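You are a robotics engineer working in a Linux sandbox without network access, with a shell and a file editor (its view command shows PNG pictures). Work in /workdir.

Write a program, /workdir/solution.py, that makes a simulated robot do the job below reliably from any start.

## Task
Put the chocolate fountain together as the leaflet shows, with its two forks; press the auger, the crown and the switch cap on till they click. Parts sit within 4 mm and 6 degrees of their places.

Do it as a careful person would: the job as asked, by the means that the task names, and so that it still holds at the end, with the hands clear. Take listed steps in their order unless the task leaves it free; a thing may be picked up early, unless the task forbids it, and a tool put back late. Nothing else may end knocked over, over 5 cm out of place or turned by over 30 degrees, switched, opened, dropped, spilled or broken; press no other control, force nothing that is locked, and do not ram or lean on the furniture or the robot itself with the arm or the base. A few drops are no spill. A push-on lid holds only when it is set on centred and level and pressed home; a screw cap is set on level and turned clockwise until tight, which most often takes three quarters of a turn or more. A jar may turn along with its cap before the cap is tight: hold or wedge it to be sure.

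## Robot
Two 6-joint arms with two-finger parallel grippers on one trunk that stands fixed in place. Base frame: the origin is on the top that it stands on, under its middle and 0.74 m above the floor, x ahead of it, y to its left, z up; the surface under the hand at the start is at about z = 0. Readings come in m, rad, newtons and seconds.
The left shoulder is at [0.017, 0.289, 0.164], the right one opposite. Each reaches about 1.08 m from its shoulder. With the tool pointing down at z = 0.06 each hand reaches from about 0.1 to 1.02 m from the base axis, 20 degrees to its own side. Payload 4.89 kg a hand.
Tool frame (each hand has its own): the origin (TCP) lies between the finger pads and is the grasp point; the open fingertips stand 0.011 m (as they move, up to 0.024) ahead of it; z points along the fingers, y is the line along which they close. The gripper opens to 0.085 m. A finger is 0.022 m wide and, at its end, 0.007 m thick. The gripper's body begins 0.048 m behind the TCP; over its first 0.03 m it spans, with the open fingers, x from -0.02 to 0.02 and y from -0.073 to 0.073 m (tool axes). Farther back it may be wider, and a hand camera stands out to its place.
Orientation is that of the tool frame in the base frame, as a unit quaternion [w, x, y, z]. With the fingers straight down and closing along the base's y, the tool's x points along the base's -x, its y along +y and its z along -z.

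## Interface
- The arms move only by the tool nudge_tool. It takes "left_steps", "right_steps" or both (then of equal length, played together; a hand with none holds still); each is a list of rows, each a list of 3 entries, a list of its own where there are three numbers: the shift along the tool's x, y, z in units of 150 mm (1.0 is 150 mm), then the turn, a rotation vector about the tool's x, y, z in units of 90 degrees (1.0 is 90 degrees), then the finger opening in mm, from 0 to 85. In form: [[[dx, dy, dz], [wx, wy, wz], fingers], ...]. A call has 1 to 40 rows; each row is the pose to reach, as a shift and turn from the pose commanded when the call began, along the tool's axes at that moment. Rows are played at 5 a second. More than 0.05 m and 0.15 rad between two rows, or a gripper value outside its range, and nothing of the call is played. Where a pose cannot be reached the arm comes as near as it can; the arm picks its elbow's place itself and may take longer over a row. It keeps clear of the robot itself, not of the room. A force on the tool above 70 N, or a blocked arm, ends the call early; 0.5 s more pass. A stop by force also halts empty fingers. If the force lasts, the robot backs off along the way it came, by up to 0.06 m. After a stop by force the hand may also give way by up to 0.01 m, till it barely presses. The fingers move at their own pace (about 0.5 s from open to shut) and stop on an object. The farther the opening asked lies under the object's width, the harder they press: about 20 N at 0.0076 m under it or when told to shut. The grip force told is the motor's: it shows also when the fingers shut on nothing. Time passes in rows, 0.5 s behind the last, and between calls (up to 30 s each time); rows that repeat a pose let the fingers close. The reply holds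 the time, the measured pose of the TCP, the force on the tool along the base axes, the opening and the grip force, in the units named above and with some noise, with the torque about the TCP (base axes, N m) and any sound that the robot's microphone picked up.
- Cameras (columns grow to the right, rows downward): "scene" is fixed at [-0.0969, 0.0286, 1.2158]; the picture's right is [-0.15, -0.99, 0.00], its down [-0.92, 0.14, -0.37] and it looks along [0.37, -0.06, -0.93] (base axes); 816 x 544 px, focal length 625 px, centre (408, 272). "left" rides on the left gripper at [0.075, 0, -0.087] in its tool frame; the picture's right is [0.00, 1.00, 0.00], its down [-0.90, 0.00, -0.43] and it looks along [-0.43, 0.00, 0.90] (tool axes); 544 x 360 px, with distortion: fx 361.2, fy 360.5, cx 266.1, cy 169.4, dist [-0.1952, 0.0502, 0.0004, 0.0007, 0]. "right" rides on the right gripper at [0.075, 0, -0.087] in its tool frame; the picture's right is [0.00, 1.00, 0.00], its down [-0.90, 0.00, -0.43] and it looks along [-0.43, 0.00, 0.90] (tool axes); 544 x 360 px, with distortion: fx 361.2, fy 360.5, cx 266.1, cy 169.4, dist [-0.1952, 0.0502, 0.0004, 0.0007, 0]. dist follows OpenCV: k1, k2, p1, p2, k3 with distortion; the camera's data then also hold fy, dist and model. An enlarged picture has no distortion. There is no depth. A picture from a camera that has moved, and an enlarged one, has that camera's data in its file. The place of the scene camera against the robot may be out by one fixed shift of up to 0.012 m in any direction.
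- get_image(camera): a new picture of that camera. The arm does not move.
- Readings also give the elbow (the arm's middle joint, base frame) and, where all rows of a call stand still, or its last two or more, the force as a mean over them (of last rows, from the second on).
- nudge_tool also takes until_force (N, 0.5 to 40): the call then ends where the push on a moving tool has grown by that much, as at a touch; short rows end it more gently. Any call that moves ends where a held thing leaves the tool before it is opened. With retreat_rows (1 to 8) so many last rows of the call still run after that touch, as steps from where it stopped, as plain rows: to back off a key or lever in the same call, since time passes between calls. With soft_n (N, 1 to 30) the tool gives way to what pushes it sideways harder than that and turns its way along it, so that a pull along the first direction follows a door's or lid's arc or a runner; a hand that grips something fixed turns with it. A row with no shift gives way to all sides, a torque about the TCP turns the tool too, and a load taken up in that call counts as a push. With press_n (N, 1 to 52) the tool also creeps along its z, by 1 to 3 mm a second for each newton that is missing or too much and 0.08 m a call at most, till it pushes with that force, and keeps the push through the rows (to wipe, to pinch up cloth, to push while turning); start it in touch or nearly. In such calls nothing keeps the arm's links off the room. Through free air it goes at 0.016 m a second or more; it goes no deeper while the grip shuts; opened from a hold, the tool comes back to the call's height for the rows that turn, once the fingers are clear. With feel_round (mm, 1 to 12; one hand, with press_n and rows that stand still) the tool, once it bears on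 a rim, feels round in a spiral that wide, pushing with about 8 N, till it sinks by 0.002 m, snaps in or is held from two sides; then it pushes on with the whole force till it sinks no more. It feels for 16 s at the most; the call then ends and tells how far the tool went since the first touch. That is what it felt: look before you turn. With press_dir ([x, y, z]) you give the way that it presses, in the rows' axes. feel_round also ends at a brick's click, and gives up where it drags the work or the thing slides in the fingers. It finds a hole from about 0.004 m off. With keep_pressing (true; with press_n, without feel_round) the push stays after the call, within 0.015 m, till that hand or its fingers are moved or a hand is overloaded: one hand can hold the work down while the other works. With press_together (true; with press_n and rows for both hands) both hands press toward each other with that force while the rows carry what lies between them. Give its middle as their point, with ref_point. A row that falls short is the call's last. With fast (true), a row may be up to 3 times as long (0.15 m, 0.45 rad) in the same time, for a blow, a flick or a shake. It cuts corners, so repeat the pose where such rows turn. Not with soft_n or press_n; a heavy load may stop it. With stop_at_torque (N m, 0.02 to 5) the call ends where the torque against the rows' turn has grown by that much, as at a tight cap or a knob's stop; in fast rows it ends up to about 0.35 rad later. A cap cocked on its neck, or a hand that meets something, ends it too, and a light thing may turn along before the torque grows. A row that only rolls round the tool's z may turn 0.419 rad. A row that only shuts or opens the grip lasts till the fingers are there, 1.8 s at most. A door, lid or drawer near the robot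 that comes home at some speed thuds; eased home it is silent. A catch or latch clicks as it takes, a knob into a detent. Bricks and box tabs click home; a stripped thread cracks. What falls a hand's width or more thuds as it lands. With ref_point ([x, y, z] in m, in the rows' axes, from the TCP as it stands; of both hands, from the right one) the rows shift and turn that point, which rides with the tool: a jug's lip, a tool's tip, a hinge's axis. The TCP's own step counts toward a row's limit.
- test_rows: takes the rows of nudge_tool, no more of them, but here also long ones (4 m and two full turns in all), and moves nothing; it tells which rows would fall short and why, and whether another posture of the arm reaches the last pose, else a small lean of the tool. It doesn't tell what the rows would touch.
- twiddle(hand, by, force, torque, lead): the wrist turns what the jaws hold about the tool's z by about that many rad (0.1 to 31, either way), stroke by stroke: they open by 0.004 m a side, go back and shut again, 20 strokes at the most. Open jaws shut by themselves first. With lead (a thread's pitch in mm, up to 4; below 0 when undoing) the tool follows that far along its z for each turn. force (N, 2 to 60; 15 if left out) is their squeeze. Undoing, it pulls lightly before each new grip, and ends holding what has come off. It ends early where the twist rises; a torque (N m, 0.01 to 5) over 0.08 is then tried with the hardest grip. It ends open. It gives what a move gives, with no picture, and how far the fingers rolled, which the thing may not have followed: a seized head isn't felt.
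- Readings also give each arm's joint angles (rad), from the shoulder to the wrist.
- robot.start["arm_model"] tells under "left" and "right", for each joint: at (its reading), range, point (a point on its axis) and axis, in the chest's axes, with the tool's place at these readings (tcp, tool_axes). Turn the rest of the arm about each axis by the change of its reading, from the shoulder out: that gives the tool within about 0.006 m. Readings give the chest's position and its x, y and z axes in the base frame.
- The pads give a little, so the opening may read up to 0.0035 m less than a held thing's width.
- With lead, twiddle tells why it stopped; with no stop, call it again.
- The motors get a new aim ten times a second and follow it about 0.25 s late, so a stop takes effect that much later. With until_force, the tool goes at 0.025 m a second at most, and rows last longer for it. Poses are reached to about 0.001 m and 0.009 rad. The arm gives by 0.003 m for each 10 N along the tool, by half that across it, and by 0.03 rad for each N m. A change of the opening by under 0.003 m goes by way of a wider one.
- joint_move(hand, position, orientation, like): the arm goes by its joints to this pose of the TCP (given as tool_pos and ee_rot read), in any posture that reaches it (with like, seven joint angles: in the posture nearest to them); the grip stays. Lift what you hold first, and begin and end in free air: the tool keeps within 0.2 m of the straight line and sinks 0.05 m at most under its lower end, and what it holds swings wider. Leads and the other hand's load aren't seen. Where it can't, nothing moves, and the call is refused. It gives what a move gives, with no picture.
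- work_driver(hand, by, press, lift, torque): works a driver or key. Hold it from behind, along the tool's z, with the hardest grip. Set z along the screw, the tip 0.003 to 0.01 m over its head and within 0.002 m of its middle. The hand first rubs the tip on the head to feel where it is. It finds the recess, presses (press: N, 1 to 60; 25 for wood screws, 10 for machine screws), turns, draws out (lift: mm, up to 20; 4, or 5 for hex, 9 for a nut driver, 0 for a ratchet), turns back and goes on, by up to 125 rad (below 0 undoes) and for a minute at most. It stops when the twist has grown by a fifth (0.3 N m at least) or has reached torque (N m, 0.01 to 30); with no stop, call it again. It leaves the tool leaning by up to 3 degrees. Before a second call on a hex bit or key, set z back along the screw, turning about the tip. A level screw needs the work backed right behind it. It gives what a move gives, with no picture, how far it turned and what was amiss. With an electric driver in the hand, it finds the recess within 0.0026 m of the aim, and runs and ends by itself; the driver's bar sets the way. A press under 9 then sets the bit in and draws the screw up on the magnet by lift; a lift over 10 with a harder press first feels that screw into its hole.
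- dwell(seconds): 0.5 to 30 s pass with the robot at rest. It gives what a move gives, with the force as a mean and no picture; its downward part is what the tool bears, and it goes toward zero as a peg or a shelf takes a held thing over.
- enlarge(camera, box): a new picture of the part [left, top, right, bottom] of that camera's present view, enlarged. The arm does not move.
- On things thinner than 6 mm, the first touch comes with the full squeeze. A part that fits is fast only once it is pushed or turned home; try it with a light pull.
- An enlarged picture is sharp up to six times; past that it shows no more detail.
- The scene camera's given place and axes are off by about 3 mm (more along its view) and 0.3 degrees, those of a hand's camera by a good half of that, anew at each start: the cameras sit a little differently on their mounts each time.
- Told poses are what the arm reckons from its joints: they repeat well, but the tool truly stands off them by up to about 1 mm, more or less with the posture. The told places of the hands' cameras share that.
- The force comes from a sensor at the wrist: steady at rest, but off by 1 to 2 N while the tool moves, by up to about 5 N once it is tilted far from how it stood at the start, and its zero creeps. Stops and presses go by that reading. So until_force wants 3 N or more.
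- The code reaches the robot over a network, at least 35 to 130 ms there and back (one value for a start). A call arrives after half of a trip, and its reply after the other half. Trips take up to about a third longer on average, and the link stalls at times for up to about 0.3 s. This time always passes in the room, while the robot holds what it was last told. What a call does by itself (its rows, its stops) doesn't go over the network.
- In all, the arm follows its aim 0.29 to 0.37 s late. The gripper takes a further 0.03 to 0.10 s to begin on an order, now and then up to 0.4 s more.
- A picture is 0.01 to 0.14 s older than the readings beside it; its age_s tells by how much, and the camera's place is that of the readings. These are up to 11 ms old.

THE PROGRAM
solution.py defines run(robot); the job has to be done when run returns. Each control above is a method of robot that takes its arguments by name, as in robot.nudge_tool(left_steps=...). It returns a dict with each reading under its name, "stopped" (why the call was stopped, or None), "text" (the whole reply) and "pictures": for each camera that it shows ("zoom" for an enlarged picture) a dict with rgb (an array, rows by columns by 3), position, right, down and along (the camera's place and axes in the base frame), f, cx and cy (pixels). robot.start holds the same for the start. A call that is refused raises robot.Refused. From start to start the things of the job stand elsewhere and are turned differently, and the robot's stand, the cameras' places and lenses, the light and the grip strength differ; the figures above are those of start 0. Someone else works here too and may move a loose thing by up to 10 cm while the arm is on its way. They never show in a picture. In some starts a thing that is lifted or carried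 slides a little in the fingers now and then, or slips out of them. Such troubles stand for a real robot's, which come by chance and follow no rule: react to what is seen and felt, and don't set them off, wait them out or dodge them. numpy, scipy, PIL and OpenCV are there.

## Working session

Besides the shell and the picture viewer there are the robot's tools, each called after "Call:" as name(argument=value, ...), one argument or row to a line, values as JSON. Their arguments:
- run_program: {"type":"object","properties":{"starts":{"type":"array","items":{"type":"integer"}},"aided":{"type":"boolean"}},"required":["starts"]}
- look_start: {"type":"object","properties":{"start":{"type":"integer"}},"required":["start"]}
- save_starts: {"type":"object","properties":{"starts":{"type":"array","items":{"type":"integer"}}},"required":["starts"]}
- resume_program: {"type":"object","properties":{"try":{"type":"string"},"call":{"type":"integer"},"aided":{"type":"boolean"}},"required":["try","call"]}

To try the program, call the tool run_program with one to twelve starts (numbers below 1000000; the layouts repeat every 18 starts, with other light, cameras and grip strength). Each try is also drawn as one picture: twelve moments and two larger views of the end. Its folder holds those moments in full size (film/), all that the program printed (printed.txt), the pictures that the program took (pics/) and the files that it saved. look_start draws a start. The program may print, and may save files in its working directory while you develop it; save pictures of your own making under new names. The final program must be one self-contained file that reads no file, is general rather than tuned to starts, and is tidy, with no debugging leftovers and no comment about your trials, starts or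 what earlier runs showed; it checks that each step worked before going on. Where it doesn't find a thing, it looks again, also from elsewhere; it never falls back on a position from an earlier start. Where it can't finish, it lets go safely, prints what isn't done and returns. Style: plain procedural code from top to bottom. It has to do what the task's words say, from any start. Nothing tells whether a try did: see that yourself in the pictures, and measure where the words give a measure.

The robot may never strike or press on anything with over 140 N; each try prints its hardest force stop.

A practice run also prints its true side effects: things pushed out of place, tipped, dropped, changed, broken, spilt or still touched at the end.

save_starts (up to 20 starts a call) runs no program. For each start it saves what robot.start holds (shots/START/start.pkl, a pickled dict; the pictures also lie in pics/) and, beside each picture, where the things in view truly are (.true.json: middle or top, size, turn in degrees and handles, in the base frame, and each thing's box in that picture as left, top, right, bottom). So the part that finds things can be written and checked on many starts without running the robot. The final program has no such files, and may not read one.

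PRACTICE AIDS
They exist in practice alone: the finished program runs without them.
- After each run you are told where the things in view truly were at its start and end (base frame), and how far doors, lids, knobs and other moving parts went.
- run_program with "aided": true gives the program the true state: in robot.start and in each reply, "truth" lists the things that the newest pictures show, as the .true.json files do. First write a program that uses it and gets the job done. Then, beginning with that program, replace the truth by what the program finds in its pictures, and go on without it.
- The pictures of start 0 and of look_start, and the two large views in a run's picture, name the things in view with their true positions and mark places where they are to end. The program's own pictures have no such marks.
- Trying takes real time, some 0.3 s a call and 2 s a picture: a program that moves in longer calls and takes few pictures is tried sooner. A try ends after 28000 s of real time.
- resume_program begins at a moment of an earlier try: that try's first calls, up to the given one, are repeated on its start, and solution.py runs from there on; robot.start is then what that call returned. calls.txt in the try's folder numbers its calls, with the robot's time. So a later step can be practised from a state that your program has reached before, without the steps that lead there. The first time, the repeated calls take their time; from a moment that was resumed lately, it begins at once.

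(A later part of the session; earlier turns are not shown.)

Call:
run_program(
  starts=[55,57,61,62],
)

```text
start 55: the program ran to its end; ended at 1056 s after 628 calls; force stops 0; side effects: none; picture: runs/015_start55/film.png
truly, at the start (base frame, m): fountain basin middle [0.239, 0.285, 0.032], turned 175.0 degrees; fountain tower middle [0.458, 0.287, 0.08], turned -80.0 degrees; large tier middle [0.263, -0.255, 0.031], turned 33.0 degrees; middle tier middle [0.47, 0.174, 0.031], turned 90.0 degrees; small tier middle [0.557, -0.249, 0.016], turned 43.0 degrees; dipping fork middle [0.379, -0.23, 0.075], turned -90.0 degrees; dipping fork middle [0.429, -0.29, 0.075], turned -90.0 degrees; auger middle [0.468, -0.205, 0.078], turned -90.0 degrees; fountain crown middle [0.491, 0.015, 0.027], turned -14.0 degrees; switch cap middle [0.369, -0.129, 0.024], turned -141.0 degrees; fountain leaflet middle [0.641, 0.035, 0.133], turned -88.0 degrees; fountain base middle [0.333, 0.04, 0.056], turned -90.0 degrees; walnut board middle [0.353, 0.04, 0.033], turned -90.0 degrees
truly, at the end (base frame, m): fountain basin middle [0.332, 0.039, 0.09], turned 175.0 degrees; fountain tower middle [0.333, 0.039, 0.142], turned 13.0 degrees; large tier middle [0.333, 0.039, 0.123], turned -47.0 degrees; middle tier middle [0.334, 0.039, 0.153], turned 91.0 degrees; small tier middle [0.333, 0.039, 0.181], turned 43.0 degrees; dipping fork middle [0.308, -0.069, 0.089], turned -112.0 degrees; dipping fork middle [0.356, -0.069, 0.089], turned -60.0 degrees; auger middle [0.333, 0.04, 0.148], turned -94.0 degrees; fountain crown middle [0.333, 0.039, 0.211], turned -15.0 degrees; switch cap middle [0.333, 0.146, 0.04], turned -140.0 degrees
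The fountain is put together.

start 57: the program ran to its end; ended at 1038 s after 621 calls; force stops 0; side effects: none; picture: runs/015_start57/film.png
truly, at the start (base frame, m): fountain basin middle [0.342, 0.388, 0.032], turned -93.0 degrees; fountain tower middle [0.479, 0.378, 0.08], turned 17.0 degrees; large tier middle [0.259, -0.252, 0.031], turned 98.0 degrees; middle tier middle [0.451, 0.21, 0.031], turned -90.0 degrees; small tier middle [0.514, -0.332, 0.025], turned 174.0 degrees; dipping fork middle [0.379, -0.23, 0.075], turned -90.0 degrees; dipping fork middle [0.429, -0.29, 0.075], turned -90.0 degrees; auger middle [0.468, -0.205, 0.078], turned -90.0 degrees; fountain crown middle [0.483, -0.059, 0.027], turned 165.0 degrees; fountain leaflet middle [0.639, 0.12, 0.133], turned -93.0 degrees; fountain base middle [0.333, 0.04, 0.056], turned -90.0 degrees; walnut board middle [0.353, 0.04, 0.033], turned -90.0 degrees
truly, at the end (base frame, m): fountain basin middle [0.333, 0.039, 0.09], turned -93.0 degrees; fountain tower middle [0.333, 0.04, 0.142], turned -29.0 degrees; large tier middle [0.333, 0.04, 0.123], turned 18.0 degrees; middle tier middle [0.333, 0.039, 0.153], turned -90.0 degrees; small tier middle [0.333, 0.04, 0.181], turned -149.0 degrees; dipping fork middle [0.309, -0.067, 0.089], turned -104.0 degrees; dipping fork middle [0.356, -0.068, 0.089], turned -94.0 degrees; auger middle [0.333, 0.04, 0.148], turned -60.0 degrees; fountain crown middle [0.333, 0.04, 0.211], turned 161.0 degrees; switch cap middle [0.333, 0.146, 0.04], turned 140.0 degrees
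The fountain is put together.

start 61: the program ran to its end; ended at 1131 s after 690 calls; force stops 0; side effects: none; picture: runs/015_start61/film.png
truly, at the start (base frame, m): fountain basin middle [0.232, 0.316, 0.032], turned 10.0 degrees; fountain tower middle [0.423, 0.34, 0.08], turned -109.0 degrees; large tier middle [0.262, -0.277, 0.031], turned -15.0 degrees; middle tier middle [0.451, 0.21, 0.031], turned -90.0 degrees; small tier middle [0.477, -0.044, 0.031], turned -149.0 degrees; dipping fork middle [0.379, -0.23, 0.075], turned -90.0 degrees; dipping fork middle [0.429, -0.29, 0.075], turned -90.0 degrees; auger middle [0.468, -0.205, 0.078], turned -90.0 degrees; fountain crown middle [0.21, 0.044, 0.027], turned -94.0 degrees; switch cap middle [0.212, -0.019, 0.024], turned -159.0 degrees; fountain leaflet middle [0.64, 0.04, 0.133], turned -90.0 degrees; fountain base middle [0.333, 0.04, 0.056], turned -90.0 degrees; walnut board middle [0.353, 0.04, 0.033], turned -90.0 degrees
truly, at the end (base frame, m): fountain basin middle [0.333, 0.041, 0.09], turned 10.0 degrees; fountain tower middle [0.333, 0.04, 0.142], turned -52.0 degrees; large tier middle [0.333, 0.04, 0.123], turned -55.0 degrees; middle tier middle [0.334, 0.04, 0.153], turned -90.0 degrees; small tier middle [0.333, 0.04, 0.181], turned -148.0 degrees; dipping fork middle [0.308, -0.067, 0.089], turned -114.0 degrees; dipping fork middle [0.358, -0.069, 0.089], turned -94.0 degrees; auger middle [0.333, 0.04, 0.148], turned -94.0 degrees; fountain crown middle [0.333, 0.04, 0.211], turned -88.0 degrees; switch cap middle [0.333, 0.146, 0.04], turned -155.0 degrees
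The fountain is put together.

start 62: the program ran to its end; ended at 1246 s after 734 calls; force stops 0; side effects: none; picture: runs/015_start62/film.png
truly, at the start (base frame, m): fountain basin middle [0.263, 0.299, 0.032], turned 160.0 degrees; fountain tower middle [0.418, 0.262, 0.08], turned 144.0 degrees; large tier middle [0.197, -0.281, 0.031], turned -20.0 degrees; middle tier middle [0.544, 0.294, 0.025], turned -130.0 degrees; small tier middle [0.443, -0.17, 0.031], turned -90.0 degrees; dipping fork middle [0.379, -0.28, 0.075], turned -90.0 degrees; dipping fork middle [0.429, -0.34, 0.075], turned -90.0 degrees; auger middle [0.468, -0.255, 0.078], turned -90.0 degrees; fountain crown middle [0.465, 0.016, 0.027], turned -105.0 degrees; switch cap middle [0.173, -0.066, 0.009], turned -137.0 degrees; fountain leaflet middle [0.641, -0.082, 0.133], turned -89.0 degrees; fountain base middle [0.333, -0.01, 0.056], turned -90.0 degrees; walnut board middle [0.353, -0.01, 0.033], turned -90.0 degrees
truly, at the end (base frame, m): fountain basin middle [0.334, -0.01, 0.09], turned 160.0 degrees; fountain tower middle [0.334, -0.01, 0.142], turned 146.0 degrees; large tier middle [0.334, -0.01, 0.123], turned -21.0 degrees; middle tier middle [0.334, -0.011, 0.153], turned -170.0 degrees; small tier middle [0.334, -0.011, 0.181], turned -90.0 degrees; dipping fork middle [0.31, -0.117, 0.089], turned -122.0 degrees; dipping fork middle [0.357, -0.117, 0.089], turned -91.0 degrees; auger middle [0.333, -0.01, 0.148], turned -93.0 degrees; fountain crown middle [0.334, -0.01, 0.211], turned -105.0 degrees
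The fountain is put together.
```

```bash
cd /workdir && ls && wc -l src/* && python3 dev/sum.py 015 | cut -c1-190
```

```text
dev
pics
runs
shots
solution.py
src
start0
tmp
   166 src/10_shapes.py
   222 src/20_robot.py
   217 src/30_motion.py
   409 src/40_vision.py
   211 src/50_find.py
   222 src/60_look.py
   137 src/70_grasp.py
    92 src/80_plan.py
   367 src/90_work.py
  2043 total
--- 015_start55
  80  142  INJECTED DROP cap [ 368.3 -129.5   45.4] t0.1
  83  146  carry #8 FAILED 
  85  149  empty_hand  EMPTY right 
  96  163  find_base_again #9 [331.7  38.9  15. ] t0.0 base q0.61 d[0.1 0.2 0. ] 
 107  179  look_round #10 cap ['0.67 [ 367.1 -130.3   22.7] t0.0', '0.50 [ 367.1 -130.4   21.5] t180.0', '0.47 [ 367.8 -130.2   23.4] t41.9', '0.47 [ 366.8 -129.7   23.8] t42.1'] 
 178  293  INJECTED DROP auger [ 466.2 -204.7   41.2] t0.6
 181  298  carry #29 FAILED 
 183  301  empty_hand  EMPTY left 
 192  310  find_base_again #30 [331.8  38.7  15. ] t0.0 base q0.60 d[0.3 0.2 0. ] (4s)
 203  327  look_round #31 auger ['0.57 [ 465.6 -205.9   76.6] t0.0', '0.11 [ 456.9 -218.2   77.8] t0.0', '0.08 [ 508.5 -177.7   24.6] t89.3', '0.08 [ 453.9 -187.2   76.6] t0.0'] 
 246  399  INJECTED DROP tower [457.2 285.9  45.1] t0.2
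 249  404  carry #43 FAILED 
 251  407  empty_hand  EMPTY left 
 260  417  find_base_again #44 [332.4  38.3  15. ] t0.0 base q0.53 d[ 0.4 -0.   0. ] (4s)
 269  434  look_round #45 tower ['0.29 [393.2 208.3  38.4] t89.5', '0.12 [449.2 214.6  34.4] t93.0', '0.12 [403.3 264.7  36.9] t98.5', '0.11 [340.7 202.1  35.2] t93.9'] 
 281  453  examine #46 left tower True mid [391.1 208.6  40.7] t86.8: r0.45 q0.43 t87, r0.45 q0.43 t87, r0.08 q0.21 t88, r0.08 q0.15 t2, r0.04 q0.12 t1, r0.28 q0.26 t90, r0.49 q0.45 t87, r0.
 298  488    > {'until_force': 6} [342.5  49.7 143.3] F [ 2.   0.8 -0.6] o39.3 stopped in row 31 (left hand): the force on the tool changed by as much as was asked; the commanded pose now li
 298  495   bear_down  6N left 4.2 at [0.7 0.9] F [ 2.   0.8 -0.6] stop [] 
 373  635  INJECTED DROP small tier [ 555.4 -250.5   39.7] t0.3
 376  640  carry #71 FAILED 
 378  643  empty_hand  EMPTY right 
 389  656  find_base_again #72 [331.9  38.6  15. ] t0.0 base q0.57 d[-0.3  0.4  0. ] (4s)
 400  679  look_round #73 small tier ['0.64 [ 556.3 -240.6   15.5] t0.0', '0.62 [ 555.2 -240.    18.5] t3.9', '0.32 [ 556.2 -241.    21.7] t172.7', '0.32 [ 556.8 -241.2   21. ] t158.8'] 
 441  750  INJECTED DROP crown [489.3  14.1  44.8] t0.5
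 444  754  carry #85 FAILED 
 446  758  empty_hand  EMPTY left 
 455  769  find_base_again #86 [332.2  38.8  15. ] t0.0 base q0.52 d[-0.2  0.3 -0. ] (4s)
 466  786  look_round #87 crown ['0.57 [489.5  13.6  26. ] t0.0', '0.37 [486.1  17.1  37.8] t142.1', '0.33 [485.7  19.4  40.6] t126.7', '0.33 [492.3  14.9  36.5] t148.9'] 
 505  853  INJECTED DROP green fork [ 377.3 -231.1   85.4] t1.4
 508  858  carry #99 FAILED 
 510  861  empty_hand  EMPTY left 
 519  871  find_base_again #100 [331.9  38.5  15. ] t0.0 base q0.61 d[0.3 0.2 0. ] (4s)
 528  885  look_round #101 green fork ['0.50 [ 379.3 -230.9   76. ] t0.0', '0.07 [ 368.1 -231.4   75.9] t0.0'] 
 569  952  INJECTED DROP yellow fork [ 426.5 -290.9   84.1] t1.6
 572  957  carry #113 FAILED 
 574  961  empty_hand  EMPTY right 
 585  973  find_base_again #114 [332.   38.5  15. ] t0.0 base q0.58 d[0.3 0.2 0. ] (4s)
 596  993  look_round #115 yellow fork ['0.67 [ 416.  -198.8   19.3] t88.3', '0.61 [ 414.6 -200.6   21.1] t90.9', '0.50 [ 415.5 -190.5   18.4] t89.2', '0.34 [ 415.3 -157.2   16.5] t85.8'] 
 608 1011  examine #116 right yellow fork True mid [ 415.7 -198.9   20.6] t90.0: r0.70 q0.68 t90, r0.70 q0.68 t90, r0.61 q0.63 t90, r0.28 q0.28 t93, r0.00 q0.15 t1, r0.27 q0.27 t93, r0.74 q0
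 608 1011  next_plan #117 yellow fork: yellow fork right -1.2 tilt 90 goal None 
 619 1037  seat_seen #121 seat [356. -69.  28.] t0.0 off [0. 0. 0.] sleeve q0.00 d[0. 0. 0.] | sleeve q0.00 d[0. 0. 0.] 
 628 1056 cpu 137 s
--- 015_start57
  82  154  INJECTED DROP cap [236.2 236.6  45.1] t0.1
  85  159  carry #8 FAILED 
  87  162  empty_hand  EMPTY right 
  98  177  find_base_again #9 [332.7  39.8  15. ] t0.0 base q0.52 d[-0.   0.4  0. ] 
 113  199  look_round #10 cap ['0.60 [235.4 236.   22. ] t0.0', '0.45 [234.9 236.4  20.8] t180.0', '0.43 [235.4 235.5  22.2] t52.1', '0.40 [235.4 235.5  22.7] t42.7'] 
 182  312  INJECTED DROP auger [ 467.8 -205.    42.4] t0.6
 185  317  carry #29 FAILED 
 187  320  empty_hand  EMPTY right 
 198  333  find_base_again #30 [333.   39.4  15. ] t0.0 base q0.48 d[0.3 0.6 0. ] (4s)
 209  353  look_round #31 auger ['0.56 [ 468.4 -205.3   76.2] t0.0', '0.12 [ 458.7 -203.4   23.1] t89.4', '0.10 [ 456.9 -203.5   25.2] t90.3', '0.07 [ 451.  -208.7   75.5] t0.0'] 
 250  417  INJECTED DROP tower [478.4 378.   45.1] t0.2
 253  422  carry #43 FAILED 
 255  426  empty_hand  EMPTY left 
 264  435  find_base_again #44 [333.1  39.2  15. ] t0.0 base q0.42 d[-0.3  0.7  0. ] (4s)
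 273  453  look_round #45 tower ['0.54 [478.4 378.   78.8] t0.0', '0.21 [477.  385.3  79.8] t180.0', '0.19 [482.9 378.3  79.8] t180.0', '0.18 [477.4 376.7  79.4] t180.0'] 
 296  494    > {'until_force': 6} [332.3  38.7 176.4] F [1.  0.5 0.2] o34.4 stopped in row 33 (left hand): the force on the tool changed by as much as was asked; the commanded pose now lies 
 371  639  INJECTED DROP small tier [ 511.6 -330.    39.6] t14.2
 374  644  carry #71 FAILED 
 376  647  empty_hand  EMPTY right 
 387  660  find_base_again #72 [332.9  39.2  15. ] t0.0 base q0.45 d[0.4 0.6 0. ] (4s)
 398  680  look_round #73 small tier ['0.61 [ 510.8 -334.    23.1] t14.4', '0.58 [ 510.2 -333.5   25.5] t14.4', '0.51 [ 509.4 -332.    29.9] t7.0', '0.44 [ 512.5 -336.1   18.3] t0.0'] 
 439  752  INJECTED DROP crown [483.5 -57.8  44.9] t0.4
 442  756  carry #85 FAILED 
 444  760  empty_hand  EMPTY left 
 453  771  find_base_again #86 [333.2  39.5  15. ] t0.0 base q0.42 d[-0.   0.3  0. ] (4s)
 464  789  look_round #87 crown ['0.74 [483.5 -58.7  25.9] t0.0', '0.43 [486.3 -56.4  34.4] t147.5', '0.43 [487.2 -56.   35. ] t144.6', '0.40 [486.  -55.4  34.6] t149.9'] 
 503  855  INJECTED DROP green fork [ 378.3 -231.2   84.9] t1.7
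 506  860  carry #99 FAILED 
 508  863  empty_hand  EMPTY left 
 517  872  find_base_again #100 [332.9  39.   15. ] t0.0 base q0.50 d[0.5 0.3 0. ] (4s)
 526  887  look_round #101 green fork ['0.44 [ 375.  -229.9   76.1] t0.0'] 
 567  953  INJECTED DROP yellow fork [ 428.3 -289.5   85. ] t1.3
 570  958  carry #113 FAILED 
 572  961  empty_hand  EMPTY right 
 583  973  find_base_again #114 [332.7  39.3  15. ] t0.0 base q0.45 d[-0.2  0.2  0. ] (4s)
 594  993  look_round #115 yellow fork ['0.56 [ 430.6 -291.    75.4] t0.0', '0.12 [ 419.3 -290.5   74.6] t0.0'] 
 621 1038 cpu 145 s
--- 015_start61
  80  141  INJECTED DROP cap [211.2 -17.9  55.3] t0.1
  83  146  carry #8 FAILED 
  85  149  empty_hand  EMPTY right 
  96  163  find_base_again #9 [332.5  40.6  15. ] t0.0 base q0.57 d[ 0.2  0.1 -0. ] 
 105  176  look_round #10 cap ['0.60 [211.5 -17.4  22.6] t0.0', '0.48 [211.8 -16.7  23.4] t46.2', '0.47 [211.4 -16.4  23.6] t53.8', '0.46 [211.6 -17.2  22.1] t180.0'] 
 121  210  take #13 cap False open 38.1/26.0 F0 cap q0.60 d[-0.1 -0.4 -0.4] | cap q0.53 d[-0.3 -0.1 -0.5] | cap q0.83 d[-0.3  0.5  0. ] 
 153  244  survey #14  
 159  263  examine #15 right cap False mid [211.9 -17.8  23.5] t0.0: r0.01 q0.09 t5 
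 168  274  look_round #16 cap ['0.62 [241.9 -59.6  23.2] t0.0', '0.46 [241.9 -59.2  21.8] t180.0', '0.44 [242.2 -59.1  23.7] t40.1', '0.44 [240.9 -59.   23.9] t52.1'] 
 239  387  INJECTED DROP auger [ 467.2 -202.7   41.4] t0.4
 242  392  carry #35 FAILED 
 244  395  empty_hand  EMPTY left 
 253  404  find_base_again #36 [332.5  40.5  15. ] t0.0 base q0.55 d[0.  0.1 0. ] (4s)
 264  421  look_round #37 auger ['0.53 [ 466.4 -204.    77. ] t0.0', '0.52 [ 466.2 -204.5   77.3] t0.0', '0.08 [ 460.5 -206.7   26.2] t90.3', '0.07 [ 454.3 -210.9   28.5] t90.6'] 
 307  491  INJECTED DROP tower [421.3 341.6  44.4] t0.0
 310  495  carry #49 FAILED 
 312  498  empty_hand  EMPTY left 
 321  508  find_base_again #50 [333.2  40.2  15. ] t0.0 base q0.51 d[ 0.3 -0.1  0. ] (4s)
 336  535  look_round #51 tower ['0.36 [367.3 248.   34.9] t93.0', '0.27 [371.  247.   38.1] t87.1', '0.24 [372.3 245.7  38.9] t90.3', '0.13 [419.4 240.2  34.3] t88.3'] 
 350  559  examine #52 left tower True mid [367.3 248.1  35.1] t95.0: r0.44 q0.53 t95, r0.44 q0.53 t95, r0.21 q0.20 t93, r0.22 q0.24 t90, r0.13 q0.22 t95, r0.20 q0.26 t94, r0.44 q0.53 t96, r
 361  584  seat_seen #57 seat [333.2  40.2  77. ] t0.0 off [0. 0. 0.] basin q0.23 d[-0.6 -1.2  0.1] | basin q0.20 d[ 0.2 -0.1 -0. ] 
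 367  598    > {'until_force': 6} [342.5  52.6 137.1] F [-1.5 -2.4  4.9] o39.7 stopped in row 34 (left hand): the force on the tool changed by as much as was asked; the commanded pose now li
 438  733  INJECTED DROP small tier [477.  -42.9  44.9] t0.1
 441  737  carry #77 FAILED 
 443  741  empty_hand  EMPTY left 
 454  754  find_base_again #78 [332.8  40.6  15. ] t0.0 base q0.53 d[0.  0.3 0. ] (4s)
 463  773  look_round #79 small tier ['0.73 [476.9 -43.5  30.8] t2.1', '0.73 [476.6 -43.4  30.5] t0.0', '0.51 [474.5 -45.5  37.1] t7.7', '0.48 [475.6 -44.   36.5] t7.8'] 
 502  838  INJECTED DROP crown [209.8  46.2  64.6] t0.5
 505  842  carry #91 FAILED 
 507  846  empty_hand  EMPTY right 
 518  859  find_base_again #92 [333.   40.2  15. ] t0.0 base q0.50 d[-0.1  0.2  0. ] (4s)
 527  875  look_round #93 crown ['0.72 [209.   46.   25.8] t0.0', '0.40 [209.9  42.   38.6] t146.9', '0.38 [205.6  46.1  37.1] t146.7', '0.38 [211.6  49.5  35.4] t143.2'] 
 568  942  INJECTED DROP green fork [ 378.3 -229.1   85.1] t1.2
 571  947  carry #105 FAILED 
 573  950  empty_hand  EMPTY left 
 582  960  find_base_again #106 [332.6  40.3  15. ] t0.0 base q0.54 d[0.1 0.1 0. ] (4s)
 593  976  look_round #107 green fork ['0.50 [ 380.6 -229.4   75.6] t0.0', '0.50 [ 380.6 -229.5   76.4] t0.0'] 
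 634 1043  INJECTED DROP yellow fork [ 428.3 -289.9   84.1] t1.6
 637 1048  carry #119 FAILED 
 639 1051  empty_hand  EMPTY right 
 650 1063  find_base_again #120 [332.8  40.4  15. ] t0.0 base q0.52 d[-0.3 -0.   0. ] (4s)
 661 1082  look_round #121 yellow fork ['0.54 [ 428.  -292.7   74.7] t0.0'] 
 690 1131 cpu 153 s
--- 015_start62
  88  176  INJECTED DROP cap [173.6 -67.2  39.4] t0.4
  91  181  carry #8 FAILED 
  93  184  empty_hand  EMPTY left 
 102  198  find_base_again #9 [333.2 -10.9  15. ] t0.0 base q0.54 d[0.2 0.1 0. ] 
 111  212  look_round #10 cap ['0.56 [171.6 -68.6   9.1] t0.0', '0.44 [172.2 -68.8   9.5] t41.0', '0.43 [171.5 -68.7   7.5] t180.0', '0.42 [169.4 -68.2  11.9] t54.8'] 
 133  251   bear_down  4N left 6.7 at [-0.2  0.5] F [-1.2  0.6  0.1] stop [] 
 135  253    bear_down  4N left 6.3 at [-0.6  0.7] F [-1.2  0.5 -0.7] stop [] 
 138  258   poke_round  from 6.7 to 0.7 by [-0.5  0.9  0. ] free [ 0.2  0.  -0. ] 
 139  259  insert  True off [-1.1  0.6 -0.4]  pokes 2
 189  345  INJECTED DROP auger [ 467.4 -254.1   41.8] t0.2
 192  350  carry #29 FAILED 
 194  353  empty_hand  EMPTY left 
 203  365  find_base_again #30 [333.4 -10.9  15. ] t0.0 base q0.50 d[0.1 0.  0. ] (4s)
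 214  383  look_round #31 auger ['0.60 [ 468.2 -255.8   77.7] t0.0', '0.12 [ 461.4 -260.7   77. ] t0.0', '0.08 [ 454.3 -262.8   23.8] t89.2', '0.08 [ 457.1 -237.5   76.1] t0.0'] 
 261  466  INJECTED DROP tower [417.3 261.1  44.8] t0.6
 264  470  carry #43 FAILED 
 266  474  empty_hand  EMPTY right 
 279  492  find_base_again #44 [333.7 -10.9  15. ] t0.0 base q0.46 d[-0.1  0.4  0. ] (4s)
 292  514  look_round #45 tower ['0.52 [417.4 260.8  79.1] t0.0', '0.21 [418.8 259.9  79.6] t180.0', '0.18 [412.3 263.4  79.2] t180.0', '0.09 [440.5 298.4  35.5] t92.0'] 
 313  554    > {'until_force': 6} [334.2  -9.9 177.3] F [-0.1  0.6  0.3] o34.8 stopped in row 34 (right hand): the force on the tool changed by as much as was asked; the commanded pose now l
 368  668   bear_down  4N left 29.0 at [-0.3 -0.5] F [ 0.1 -0.2 -0.4] stop [] 
 370  670    bear_down  4N left 28.9 at [-0.2 -0.5] F [ 0.6 -0.1  0.3] stop [] 
 373  674    bear_down  4N left 28.6 at [ 0.5 -0. ] F [ 0.3 -0.2 -0.3] stop [] 
 394  703   poke_round  from 29.0 to 1.2 by [-1.  0.  0.] free [-0.3 -0.2 -0. ] 
 394  703  insert  True off [-1.6  0.4  1.2]  pokes 9
 413  734  INJECTED DROP small tier [ 442.7 -170.9   45. ] t0.3
 416  739  carry #71 FAILED 
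 418  742  empty_hand  EMPTY right 
 431  759  find_base_again #72 [333.5 -10.9  15. ] t0.0 base q0.51 d[-0.   0.5  0. ] (4s)
 442  776  look_round #73 small tier ['0.77 [ 443.4 -170.9   31.7] t0.0', '0.71 [ 442.7 -170.6   34.4] t2.7', '0.65 [ 442.8 -170.    35.3] t4.9', '0.55 [ 441.5 -170.    38.8] t5.6'] 
 458  811  take #76 small tier False open 50.0/38.4 F0 small tier q0.72 d[ 0.2 -0.   0.9] | small tier q0.22 d[-0.4 -0.   0.4] | small tier q0.77 d[-0.6  0.6  0. ] 
 488  842  survey #77  
 496  855  examine #78 left small tier False mid [ 444.  -171.5   31. ] t0.0: r-0.00 q0.08 t3, r0.06 q0.12 t114, r0.04 q0.12 t28, r0.05 q0.14 t115, r0.03 q0.11 t124, r0.08 q0.15 t111 
 505  867  look_round #79 small tier ['0.76 [ 462.2 -120.    31. ] t0.0', '0.71 [ 462.  -120.3   33.2] t2.9', '0.66 [ 460.8 -119.5   34.3] t2.8', '0.23 [ 463.3 -118.4   36.9] t151.2'] 
 548  945  INJECTED DROP crown [464.   15.2  54.4] t0.3
 551  950  carry #91 FAILED 
 553  953  empty_hand  EMPTY left 
 564  968  find_base_again #92 [333.5 -11.   15. ] t0.0 base q0.50 d[-0.3  0.2  0. ] (4s)
 573  983  look_round #93 crown ['0.75 [464.6  14.8  26.2] t0.0', '0.39 [469.3  16.4  37.3] t145.6', '0.39 [469.1  16.6  38.3] t147.1', '0.35 [467.2  18.1  36.6] t150.8'] 
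 612 1050  INJECTED DROP green fork [ 378.9 -281.7   85.7] t1.1
 615 1054  carry #105 FAILED 
 617 1058  empty_hand  EMPTY left 
 626 1069  find_base_again #106 [333.7 -11.   15. ] t0.0 base q0.48 d[0.2 0.1 0. ] (4s)
 635 1085  look_round #107 green fork ['0.45 [ 376.2 -279.7   75.3] t0.0', '0.07 [ 412.7 -351.5   18.3] t84.6', '0.03 [ 415.1 -353.4   20.5] t85.9', '0.02 [ 416.2 -352.    20.5] t85.4'] 
 676 1155  INJECTED DROP yellow fork [ 427.5 -340.7   84.7] t1.3
 679 1159  carry #119 FAILED 
 681 1163  empty_hand  EMPTY right 
 694 1178  find_base_again #120 [333.5 -10.7  15. ] t0.0 base q0.53 d[0.  0.2 0. ] (4s)
 705 1196  look_round #121 yellow fork ['0.47 [ 434.2 -340.5   75. ] t0.0', '0.47 [ 433.9 -340.7   74.7] t0.0'] 
 734 1246 cpu 154 s
```

```bash
cd /workdir && cat src/10_shapes.py src/20_robot.py
```

```text
"""Puts the chocolate fountain together in the leaflet's order.

The hand cameras find every part by fitting its known outline to the edges in
the pictures.  A collision model of the arms and of what was found picks the
hand, the grasp and the way.  Each part is looked at again before it is taken,
while it is held and after it is let go.
"""
from functools import lru_cache
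from itertools import islice

import cv2
import numpy as np
from scipy.spatial.transform import Rotation

MM = 0.001
UP = np.array([0.0, 0.0, 1.0])
EYE = np.eye(3)
RANDOM = np.random.default_rng(1)


# ---------------------------------------------------------------------------
# Shapes
# ---------------------------------------------------------------------------

def profile(*corners):
    """Cross-section of a round thing: corners as (radius mm, height mm, how well that rim shows).

    The last is negative for a rounded rim, which shows only where it is the thing's contour."""
    return np.array(corners, float) * [MM, MM, 1.0]


def tier_profile(skirt, collar, bore):
    shoulder = collar + 0.6 * (skirt - collar)
    return profile((skirt - 3, 0, 0.3), (skirt, 0.3, 1), (skirt - 0.16 * (skirt - collar), 6.8, 0), (shoulder, 12.6, 0),
                   (collar + 0.3 * (skirt - collar), 16.3, 0), (collar, 18.3, 0.4), (collar, 32, 0.6),
                   (bore, 32, 1), (bore, 13, 1), (collar + 2, 13, 0), (shoulder - 1, 10, 0))


def box(low, high):
    """A convex body is a list of planes (normal, offset)."""
    return np.c_[np.r_[EYE, -EYE], np.r_[high, -np.array(low)]]


def slab(circles, top):
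    """A flat body round some circles (x, y, radius) in mm, and round their mirror images."""
    x, y, r = np.array(circles).T * MM
    return np.array([(np.cos(a), np.sin(a), 0, (abs(np.cos(a)) * x + np.sin(a) * y + r).max())
                     for a in np.arange(16) * np.pi / 8] + [(0, 0, 1, top), (0, 0, -1, 0.01)])


PROFILES = {
    "cap": profile((0, 10, 0), (3.4, 10, 0), (3.4, 0, 0.6), (13, 0, 1), (13, 14.7, -1), (12.3, 16, -1),
                   (11, 16.6, -1), (0, 17, 0)),
    "basin": profile((12.35, 0, 0.5), (62, 0, 0), (71, 7, 0.3), (80, 34, 1), (76, 34, 0.7), (68, 7, 0), (62, 4, 0),
                     (25, 4, 0), (25, 28.5, 0.7), (22.6, 28, 0.5), (22.6, 4, 0), (12.35, 4, 1)),
    "auger": profile((0, 11, 0), (4.4, 11, 0), (4.4, 0, 0.3), (11, 0, -1), (11.2, 101, 0), (4, 102, 0), (4, 123, -1),
                     (3.1, 124.6, 2), (0, 124.6, 0)),
    "tower": profile((12.3, 0, 0.5), (22, 0, 0.5), (22, 42, 1), (19.5, 42, 0), (19.5, 71, 1), (17, 71, 0),
                     (17, 100, 1), (14.5, 100, 0), (14.5, 130, 1.5), (12.3, 130, 2)),
    "large tier": tier_profile(57.5, 24.1, 20.1),
    "middle tier": tier_profile(47.5, 21.7, 17.6),
    "small tier": tier_profile(37.5, 19.2, 15.1),
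    "crown": profile((15.1, 0, 0.5), (18.7, 0, 0.4), (18.7, 11, 0.4), (25, 23, 1), (21.9, 23, 0.5), (15.9, 11, 0.5),
                     (6, 11, 1.5), (6, 8, 0.3), (15.1, 8, 0)),
    "fork": profile((0, 0, 0), (1.5, 0, 0), (1.5, 41, 0), (4.2, 42, -1), (4.4, 60, 0), (6, 80, 0), (6, 116, -2),
                    (5.5, 118, -2), (4.3, 119.2, -2), (0, 119.4, 0)),
    "holder": profile((0, 0, 0), (12.7, 0, 1), (12.7, 50, 1), (7, 50, 1), (5.5, 48, 0), (5.5, 1, 0), (0, 1, 0)),
    "motor": profile((0, 13, 0), (62, 13, 0.01), (63.3, 45, 0.15), (52, 58, 0.15), (11.8, 58, 2), (11.8, 68.2, 2),
                     (10.3, 70, 0), (4, 70, 1), (4, 80, 2), (3, 81, 0), (0, 81, 0)),
    "switch": profile((0, 13, 0), (16, 13.7, 2), (3, 13.8, 0), (3, 23, 1), (2, 24, 0), (0, 24, 0)),
    "sleeve": profile((5.5, 13, 0), (9.5, 13, 0.01), (9.5, 53, 0), (10.5, 53, 1), (10.5, 63, 1.5), (7.8, 63, 1),
                      (5.5, 60, 1)),
    "mast": profile((0, 0, 0), (52, 0, 0), (52, 95, 0), (0, 95, 0)),
}
SWITCH_AT = np.array([0.0, 0.106, 0.0])
SLEEVE_AT = {"green fork": np.array([-0.024, -0.1075, 0.0]), "yellow fork": np.array([0.024, -0.1075, 0.0])}
NOWHERE = np.zeros(3)

# The round pieces of each thing, with their offsets in its frame.
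PIECES = {name: [(name, NOWHERE)] for name in PROFILES}
PIECES["base"] = [("motor", NOWHERE), ("switch", SWITCH_AT)] + [("sleeve", at) for at in SLEEVE_AT.values()]
for colour in ("green", "yellow"):
    PIECES[colour + " fork"] = PIECES["fork"]
    PIECES[colour + " holder"] = PIECES["holder"]

BOARD_HALF = np.array([0.16, 0.37])
BOARD_TOP = 0.015
LEAFLET_HALF, LEAFLET_DEPTH, LEAFLET_HEIGHT = 0.21, 0.148, 0.263
BODIES = {
    "table": [np.array([[0, 0, 1, 0.0]])],
    "back wall": [np.array([[-1, 0, 0, 0.0]])],
    "side wall": [np.array([[0, -1, 0, 0.0]])],
    "board": [box([*-BOARD_HALF, -0.1], [*BOARD_HALF, BOARD_TOP])],
    "base": [slab([(12, -75, 58), (35, 98, 35)], 0.013)],
    "leaflet": [np.r_[box([0, -LEAFLET_HALF, -0.1], [0.2, LEAFLET_HALF, LEAFLET_HEIGHT + 0.003]),
                      [[-0.871, 0, 0.491, 0.003]]]],
    "mast": [box([-0.12, -0.032, 0.085], [0.072, 0.032, 0.12]),
             np.array([[0.974, 0, 0.226, 0.046], [-0.974, 0, -0.226, -0.004], [0, 1, 0, 0.021], [0, -1, 0, 0.021],
                       [0, 0, -1, -0.1]])],
}


def holder_of(name):
    return name.replace("fork", "holder")


def height(name):
    return PROFILES[PIECES[name][0][0]][:, 1].max()


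def radius(name):
    return PROFILES[PIECES[name][0][0]][:, 0].max()


def half_size(name):
    return max(radius(name), height(name) / 2)


def unit(vectors):
    return vectors / np.maximum(np.linalg.norm(vectors, axis=-1, keepdims=True), 1e-12)


def grid(xs, ys, z=0.0):
    return np.stack(np.broadcast_arrays(xs[:, None], ys, z), -1).reshape(-1, 3)


def near_spots(centre, reach, step):
    offsets = np.arange(-reach, reach + step / 2, step)
    return grid(offsets, offsets) + centre * [1, 1, 0]


def turn(vector):
    return Rotation.from_rotvec(vector).as_matrix()


def yawed(degrees):
    return turn(np.multiply.outer(np.radians(degrees), UP))


def frame_along(axis):
    """The least turn that brings the vertical onto an axis."""
    pivot = np.cross(UP, axis) + [1e-9, 0, 0]
    return turn(unit(pivot) * np.arccos(np.clip(axis[..., 2:], -1, 1)))


def degrees_between(one, other):
    return np.degrees(np.arccos(np.clip(np.sum(one * other, -1), -1, 1)))


def lean_of(pose):
    return degrees_between(pose[1][..., 2], UP)


def compose(outer, inner):
    """Poses are (place, rotation matrix); the outer one may be a batch."""
    return outer[0] + outer[1] @ inner[0], outer[1] @ inner[1]


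def invert(pose):
    return -pose[1].T @ pose[0], pose[1].T


def middle(name, pose):
    return pose[0] + pose[1][..., 2] * height(name) / 2


# ---------------------------------------------------------------------------
# The robot's body and its clearances
# ---------------------------------------------------------------------------

SIDE = {"left": -1.0, "right": 1.0}
OTHER = {"left": "right", "right": "left"}
UPPER_ARM, FOREARM, WRIST_OFFSET, WRIST_LENGTH, TOOL_LENGTH = 0.425, 0.392, 0.134, 0.1, 0.242
JOINT_LOW = np.array([-2.85, -1.55, 0.25, -1.05, 0.35, -2.95])
JOINT_HIGH = np.array([1.5, 1.85, 2.78, 4.65, 2.8, 2.95])     # the first keeps the arm in front of the mast
TOOL_DOWN = np.diag([-1.0, 1.0, -1.0])
CAMERA_AT = np.array([0.075, 0.0, -0.087])
CAMERA_AXES = np.array([[0, 1, 0], [-0.9024, 0, -0.4308], [-0.4308, 0, 0.9024]])
WIDE_OPEN = 0.085

ARM_FOOT = {}   # hand: where its first two joint axes meet
NOW = {}        # the latest readings
WORLD = {}      # name: pose of everything that stands somewhere
MOUNTED = []    # the parts that are on the fountain
HELD = {}       # hand: (name, pose in the tool's frame)
ASKED = {}      # hand: the finger opening last asked for
BIAS = {hand: np.zeros(3) for hand in SIDE}     # what each arm's told places are off by, near the fountain


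def arm_frames(hand, joints):
    """The arm's plane, its joints' places and the tool's pose, for rows of joint angles."""
    joints = np.atleast_2d(joints)
    yaw = SIDE[hand] * joints[:, 0]
    ahead = np.stack([np.cos(yaw), np.sin(yaw), 0 * yaw], -1)
    across = np.cross(UP, ahead)
    angles = np.cumsum(np.c_[joints[:, 1:3], np.pi / 2 - joints[:, 3]], axis=1).T[..., None]
    upper, fore, link = np.sin(angles) * ahead + np.cos(angles) * UP
    inward = SIDE[hand] * across
    elbow = ARM_FOOT[hand] + UPPER_ARM * upper
    wrist = elbow + FOREARM * fore
    z = np.cos(joints[:, 4:5]) * inward + np.sin(joints[:, 4:5]) * np.cross(across, link)
    x = -link * np.cos(joints[:, 5:6]) - SIDE[hand] * np.cross(z, link) * np.sin(joints[:, 5:6])
    place = wrist + WRIST_OFFSET * inward + WRIST_LENGTH * link + TOOL_LENGTH * z
    return inward, elbow, wrist, link, (place, np.stack([x, np.cross(z, x), z], -1))


def tool_poses(hand, joints):
    return arm_frames(hand, joints)[-1]


def solve_joints(hand, poses):
    """Joint angles with the elbow up; NaN where a pose is out of reach."""
    side, axes = SIDE[hand], np.reshape(poses[1], (-1, 3, 3))
    x, z = axes[..., 0], axes[..., 2]
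    wrist = np.atleast_2d(poses[0]) - TOOL_LENGTH * z - ARM_FOOT[hand]
    with np.errstate(invalid="ignore"):
        yaw = np.arctan2(wrist[:, 1], wrist[:, 0]) - np.arcsin(side * WRIST_OFFSET / np.hypot(*wrist[:, :2].T))
        ahead = np.stack([np.cos(yaw), np.sin(yaw), 0 * yaw], -1)
        across = np.cross(UP, ahead)
        link = unit(np.cross(z, across))
        wrist = wrist - WRIST_LENGTH * link
        out, up = np.sum(wrist * ahead, -1), wrist[:, 2]
        elbow = np.arccos((out ** 2 + up ** 2 - UPPER_ARM ** 2 - FOREARM ** 2) / (2 * UPPER_ARM * FOREARM))
        shoulder = np.arctan2(out, up) - np.arctan2(FOREARM * np.sin(elbow), UPPER_ARM + FOREARM * np.cos(elbow))
        pitch = shoulder + elbow - np.arctan2(-link[:, 2], np.sum(link * ahead, -1))
        swing = np.arccos(side * np.sum(z * across, -1))
        roll = np.arctan2(-side * np.sum(x * np.cross(z, link), -1), -np.sum(x * link, -1))
        joints = np.stack([side * yaw, shoulder, elbow, pitch, swing, roll], -1)
        joints[~np.all((joints > JOINT_LOW) & (joints < JOINT_HIGH), axis=1)] = np.nan
    return joints


def joints_now(hand):
    return np.delete(NOW[hand + "_joint angles"], 2)


def tool_now(hand):
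    return NOW[hand + "_tool_pos"] + BIAS[hand], Rotation.from_quat(np.roll(NOW[hand + "_ee_rot"], -1)).as_matrix()


def tip_reach(opening):
    """How far the fingertips stand ahead of the TCP."""
    return np.sqrt(0.0575 ** 2 - (opening / 2 - 0.0057) ** 2) - 0.0331


def finger_balls(opening):
    """The finger on the tool's +y side, as balls (x, y, z, radius) in mm."""
    face, tip = opening / 2 / MM, tip_reach(opening) / MM
    joint, pivot = np.array([face + 7.5, tip - 44.5]), np.array([13.2, -77.5])
    swing = 0.57 - np.arcsin((joint[0] - pivot[0]) / 57.5)
    crank = np.array([30.6, -83.5]) + 30 * np.array([np.cos(swing), np.sin(swing)])
    balls = [(x, face + 3.75, tip - 3.75 - 6 * k, 3.75) for x in (-7.3, 0, 7.3) for k in range(6)]
    balls += [(x, face + y, tip, 0) for x in (-11, -5.5, 0, 5.5, 11) for y in (0, 7.5)]
    balls += [(x, face, tip - z, 0) for x in (-11, 11) for z in (6, 12, 18)]
    balls += [(x, face + 9.5, tip - 10 - 8 * k, 4.7) for x in (-6, 6) for k in range(4)]
    balls += [(x, *at, 6) for x in (-13.5, -4.5, 4.5, 13.5) for at in np.linspace(joint, pivot, 7)]
    balls += [(x, *at, 8.5) for x in (-10, 0, 10) for at in np.linspace(joint + [15, -5], crank, 5)]
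    return np.array(balls) * MM


@lru_cache(None)
def hand_balls(opening):
    balls = [(x, y, z, r) for x in (-7, 7) for y, z, r in ((-14, -59, 12), (0, -58, 12), (14, -59, 12),
                                                         (-26, -75, 14), (26, -75, 14))]
    balls += [(27 * np.cos(a), 27 * np.sin(a), -102, 11) for a in np.arange(8) * np.pi / 4]
    balls += [(0, 0, -128, 39), (0, 0, -160, 41), (0, 0, -195, 41), (-40, 0, -88, 20), (-40, 0, -104, 20),
              (77, 0, -92, 21), (52, 0, -105, 12)]
    finger = finger_balls(opening)
    return np.r_[finger, finger * [1, -1, 1, 1], np.array(balls) * MM]


@lru_cache(None)
def part_balls(name):
    """Points on the outside of a part, in its own frame."""
    corners = PROFILES[PIECES[name][0][0]][:, :2]
    points = []
    for start, end in zip(corners, np.roll(corners, -1, 0)):
        for r, z in np.linspace(start, end, 1 + int(np.linalg.norm(end - start) / 0.02), endpoint=False):
            if r >= 0.6 * corners[:, 0].max() or z in (0, corners[:, 1].max()):
                angles = np.linspace(0, 2 * np.pi, 6 + int(r / 0.003), endpoint=False)
                points += [(r * np.cos(a), r * np.sin(a), z, 0) for a in angles]
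    return np.array(points)


def placed(balls, poses):
    """Balls carried to each of a batch of poses."""
    centres = np.reshape(poses[0], (-1, 1, 3)) + balls[:, :3] @ np.reshape(poses[1], (-1, 3, 3)).transpose(0, 2, 1)
    return np.concatenate([centres, np.broadcast_to(balls[:, 3:], (*centres.shape[:2], 1))], -1)


def arm_balls(hand, joints):
    """The links, from the foot (balls 0-2) by the shoulder (3-13) and the elbow (14-23) to the wrist."""
    inward, elbow, wrist, link, (_, axes) = arm_frames(hand, joints)
    foot = ARM_FOOT[hand] + 0 * elbow
    knuckle = wrist + WRIST_OFFSET * inward
    balls = [(foot - drop * UP, size) for drop, size in ((0.14, 0.077), (0.07, 0.064), (0, 0.064))]
    balls += [(foot + offset * inward, size) for offset, size in ((0.07, 0.062), (0.12, 0.064), (0.162, 0.07))]
    balls += [(foot + share * (elbow - foot) + 0.138 * inward, 0.052) for share in np.linspace(0.11, 0.89, 8)]
    balls += [(elbow + offset * inward, 0.062) for offset in (0.15, 0.08, 0.015)]
    balls += [(elbow + share * (wrist - elbow) + 0.007 * inward, 0.043) for share in np.linspace(0.15, 0.88, 7)]
    balls += [(wrist + offset * inward, 0.045) for offset in (-0.01, 0.06, WRIST_OFFSET)]
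    balls += [(knuckle + offset * link, 0.045) for offset in (-0.025, 0.05, WRIST_LENGTH)]
    balls += [(knuckle + WRIST_LENGTH * link - 0.025 * axes[..., 2], 0.045)]
    return np.stack([np.c_[centre, np.full(len(centre), size)] for centre, size in balls], 1)


def hull_balls(hand, joints, load=None):
    """A few large balls round the hand and its load, for keeping off the robot itself."""
    balls = np.array([(0, 0, -190, 42), (0, 0, -150, 42), (0, 0, -110, 52), (77, 0, -92, 23), (-40, 0, -95, 25),
                      (0, 50, -72, 28), (0, -50, -72, 28), (0, 50, -38, 26), (0, -50, -38, 26), (0, 0, -60, 30),
                      (0, 42, 0, 20), (0, -42, 0, 20), (0, 0, 5, 25)]) * MM
    if load:
        balls = np.r_[balls, placed(part_balls(load[0])[::3] + [0, 0, 0, 0.003], load[1])[0]]
    return placed(balls, tool_poses(hand, joints))


def ball_gap(one, other):
    squares = ((one[:, :, None, :3] ** 2).sum(-1) + (other[:, None, :, :3] ** 2).sum(-1)
               - 2 * one[..., :3] @ other[..., :3].transpose(0, 2, 1))
    return (np.sqrt(abs(squares)) - one[:, :, None, 3] - other[:, None, :, 3]).min((1, 2))


@lru_cache(None)
def distance_table(piece):
    """Signed distance to a profile, over radius and height, in cells of a quarter millimetre."""
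    corners = PROFILES[piece][:, :2]
    cells = (np.r_[corners, corners[:1]] + [0, 0.02]) / 0.00025
    inside = np.zeros(tuple(int(size) + 80 for size in cells.max(0)[::-1]), np.uint8)
    cv2.fillPoly(inside, [np.round(cells).astype(np.int32)], 1)
    outward, inward = (cv2.distanceTransform(mask, cv2.DIST_L2, cv2.DIST_MASK_PRECISE) for mask in (1 - inside, inside))
    return (outward - inward) * 0.00025


def distance_to(name, pose, points):
    local = (points - pose[0]) @ pose[1]
    nearest = np.full(points.shape[:-1], 9.0)
    for planes in BODIES.get(name, ()):
        nearest = np.minimum(nearest, (local @ planes[:, :3].T - planes[:, 3]).max(-1))
    for piece, offset in PIECES.get(name, ()):
        table = distance_table(piece)
        out = np.hypot(local[..., 0] - offset[0], local[..., 1] - offset[1]) / 0.00025
        up = (local[..., 2] + 0.02) / 0.00025
        column, row = np.minimum(out, table.shape[1] - 1), np.clip(up, 0, table.shape[0] - 1)
        beyond = np.hypot(out - column, up - row) * 0.00025
        nearest = np.minimum(nearest, table[(row + 0.5).astype(int), (column + 0.5).astype(int)] + 0.9 * beyond)
    return nearest


def gap_to(things, balls, enough=0.05):
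    """The least gap between each set of balls and the things, up to what is enough."""
    gaps = np.full(len(balls), enough)
    centres = balls[..., :3].mean(1)
    reach = (np.linalg.norm(balls[..., :3] - centres[:, None], axis=-1) + balls[..., 3]).max(1)
    for name, pose in things.items():
        near = np.flatnonzero(distance_to(name, pose, centres) - reach < gaps)
        gap = distance_to(name, pose, balls[near, :, :3]) - balls[near, :, 3]
        gaps[near] = np.minimum(gaps[near], gap.min(1))
    return gaps


def world_without(*names):
    return {name: pose for name, pose in WORLD.items() if name not in names}


def gap_between_arms(hand, joints, other_joints, load=None):
    other = OTHER[hand]
    return ball_gap(np.concatenate([arm_balls(hand, joints), hull_balls(hand, joints, load)], 1),
                    np.concatenate([arm_balls(other, other_joints), hull_balls(other, other_joints, HELD.get(other))], 1))


def arm_gap(hand, joints, load=None):
    """How far the arm's links stay from the room, and its hand from its own links and the mast."""
    links, hull = arm_balls(hand, joints), hull_balls(hand, joints, load)
    own = np.minimum(ball_gap(hull, links[:, :22]), ball_gap(links[:, 24:], links[:, :14]))
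    own = np.minimum(own, ball_gap(hull, arm_balls(OTHER[hand], joints_now(OTHER[hand]))[:, :3]))
    return np.minimum(np.minimum(own, gap_to({"mast": WORLD["mast"]}, hull)), gap_to(WORLD, links[:, 3:]))


def free_gap(hand, joints):
    """The least gap of the whole arm, with its load, to everything else."""
    load = HELD.get(hand)
    balls = hand_balls(round(ASKED[hand], 3))
    if load:
        balls = np.r_[hand_balls(round(NOW[hand + "_opening"], 3)), placed(part_balls(load[0]), load[1])[0]]
    gaps = np.minimum(gap_to(WORLD, placed(balls, tool_poses(hand, joints))), arm_gap(hand, joints, load) - 0.005)
    return np.minimum(gaps, gap_between_arms(hand, joints, joints_now(OTHER[hand]), load) - 0.015)
```

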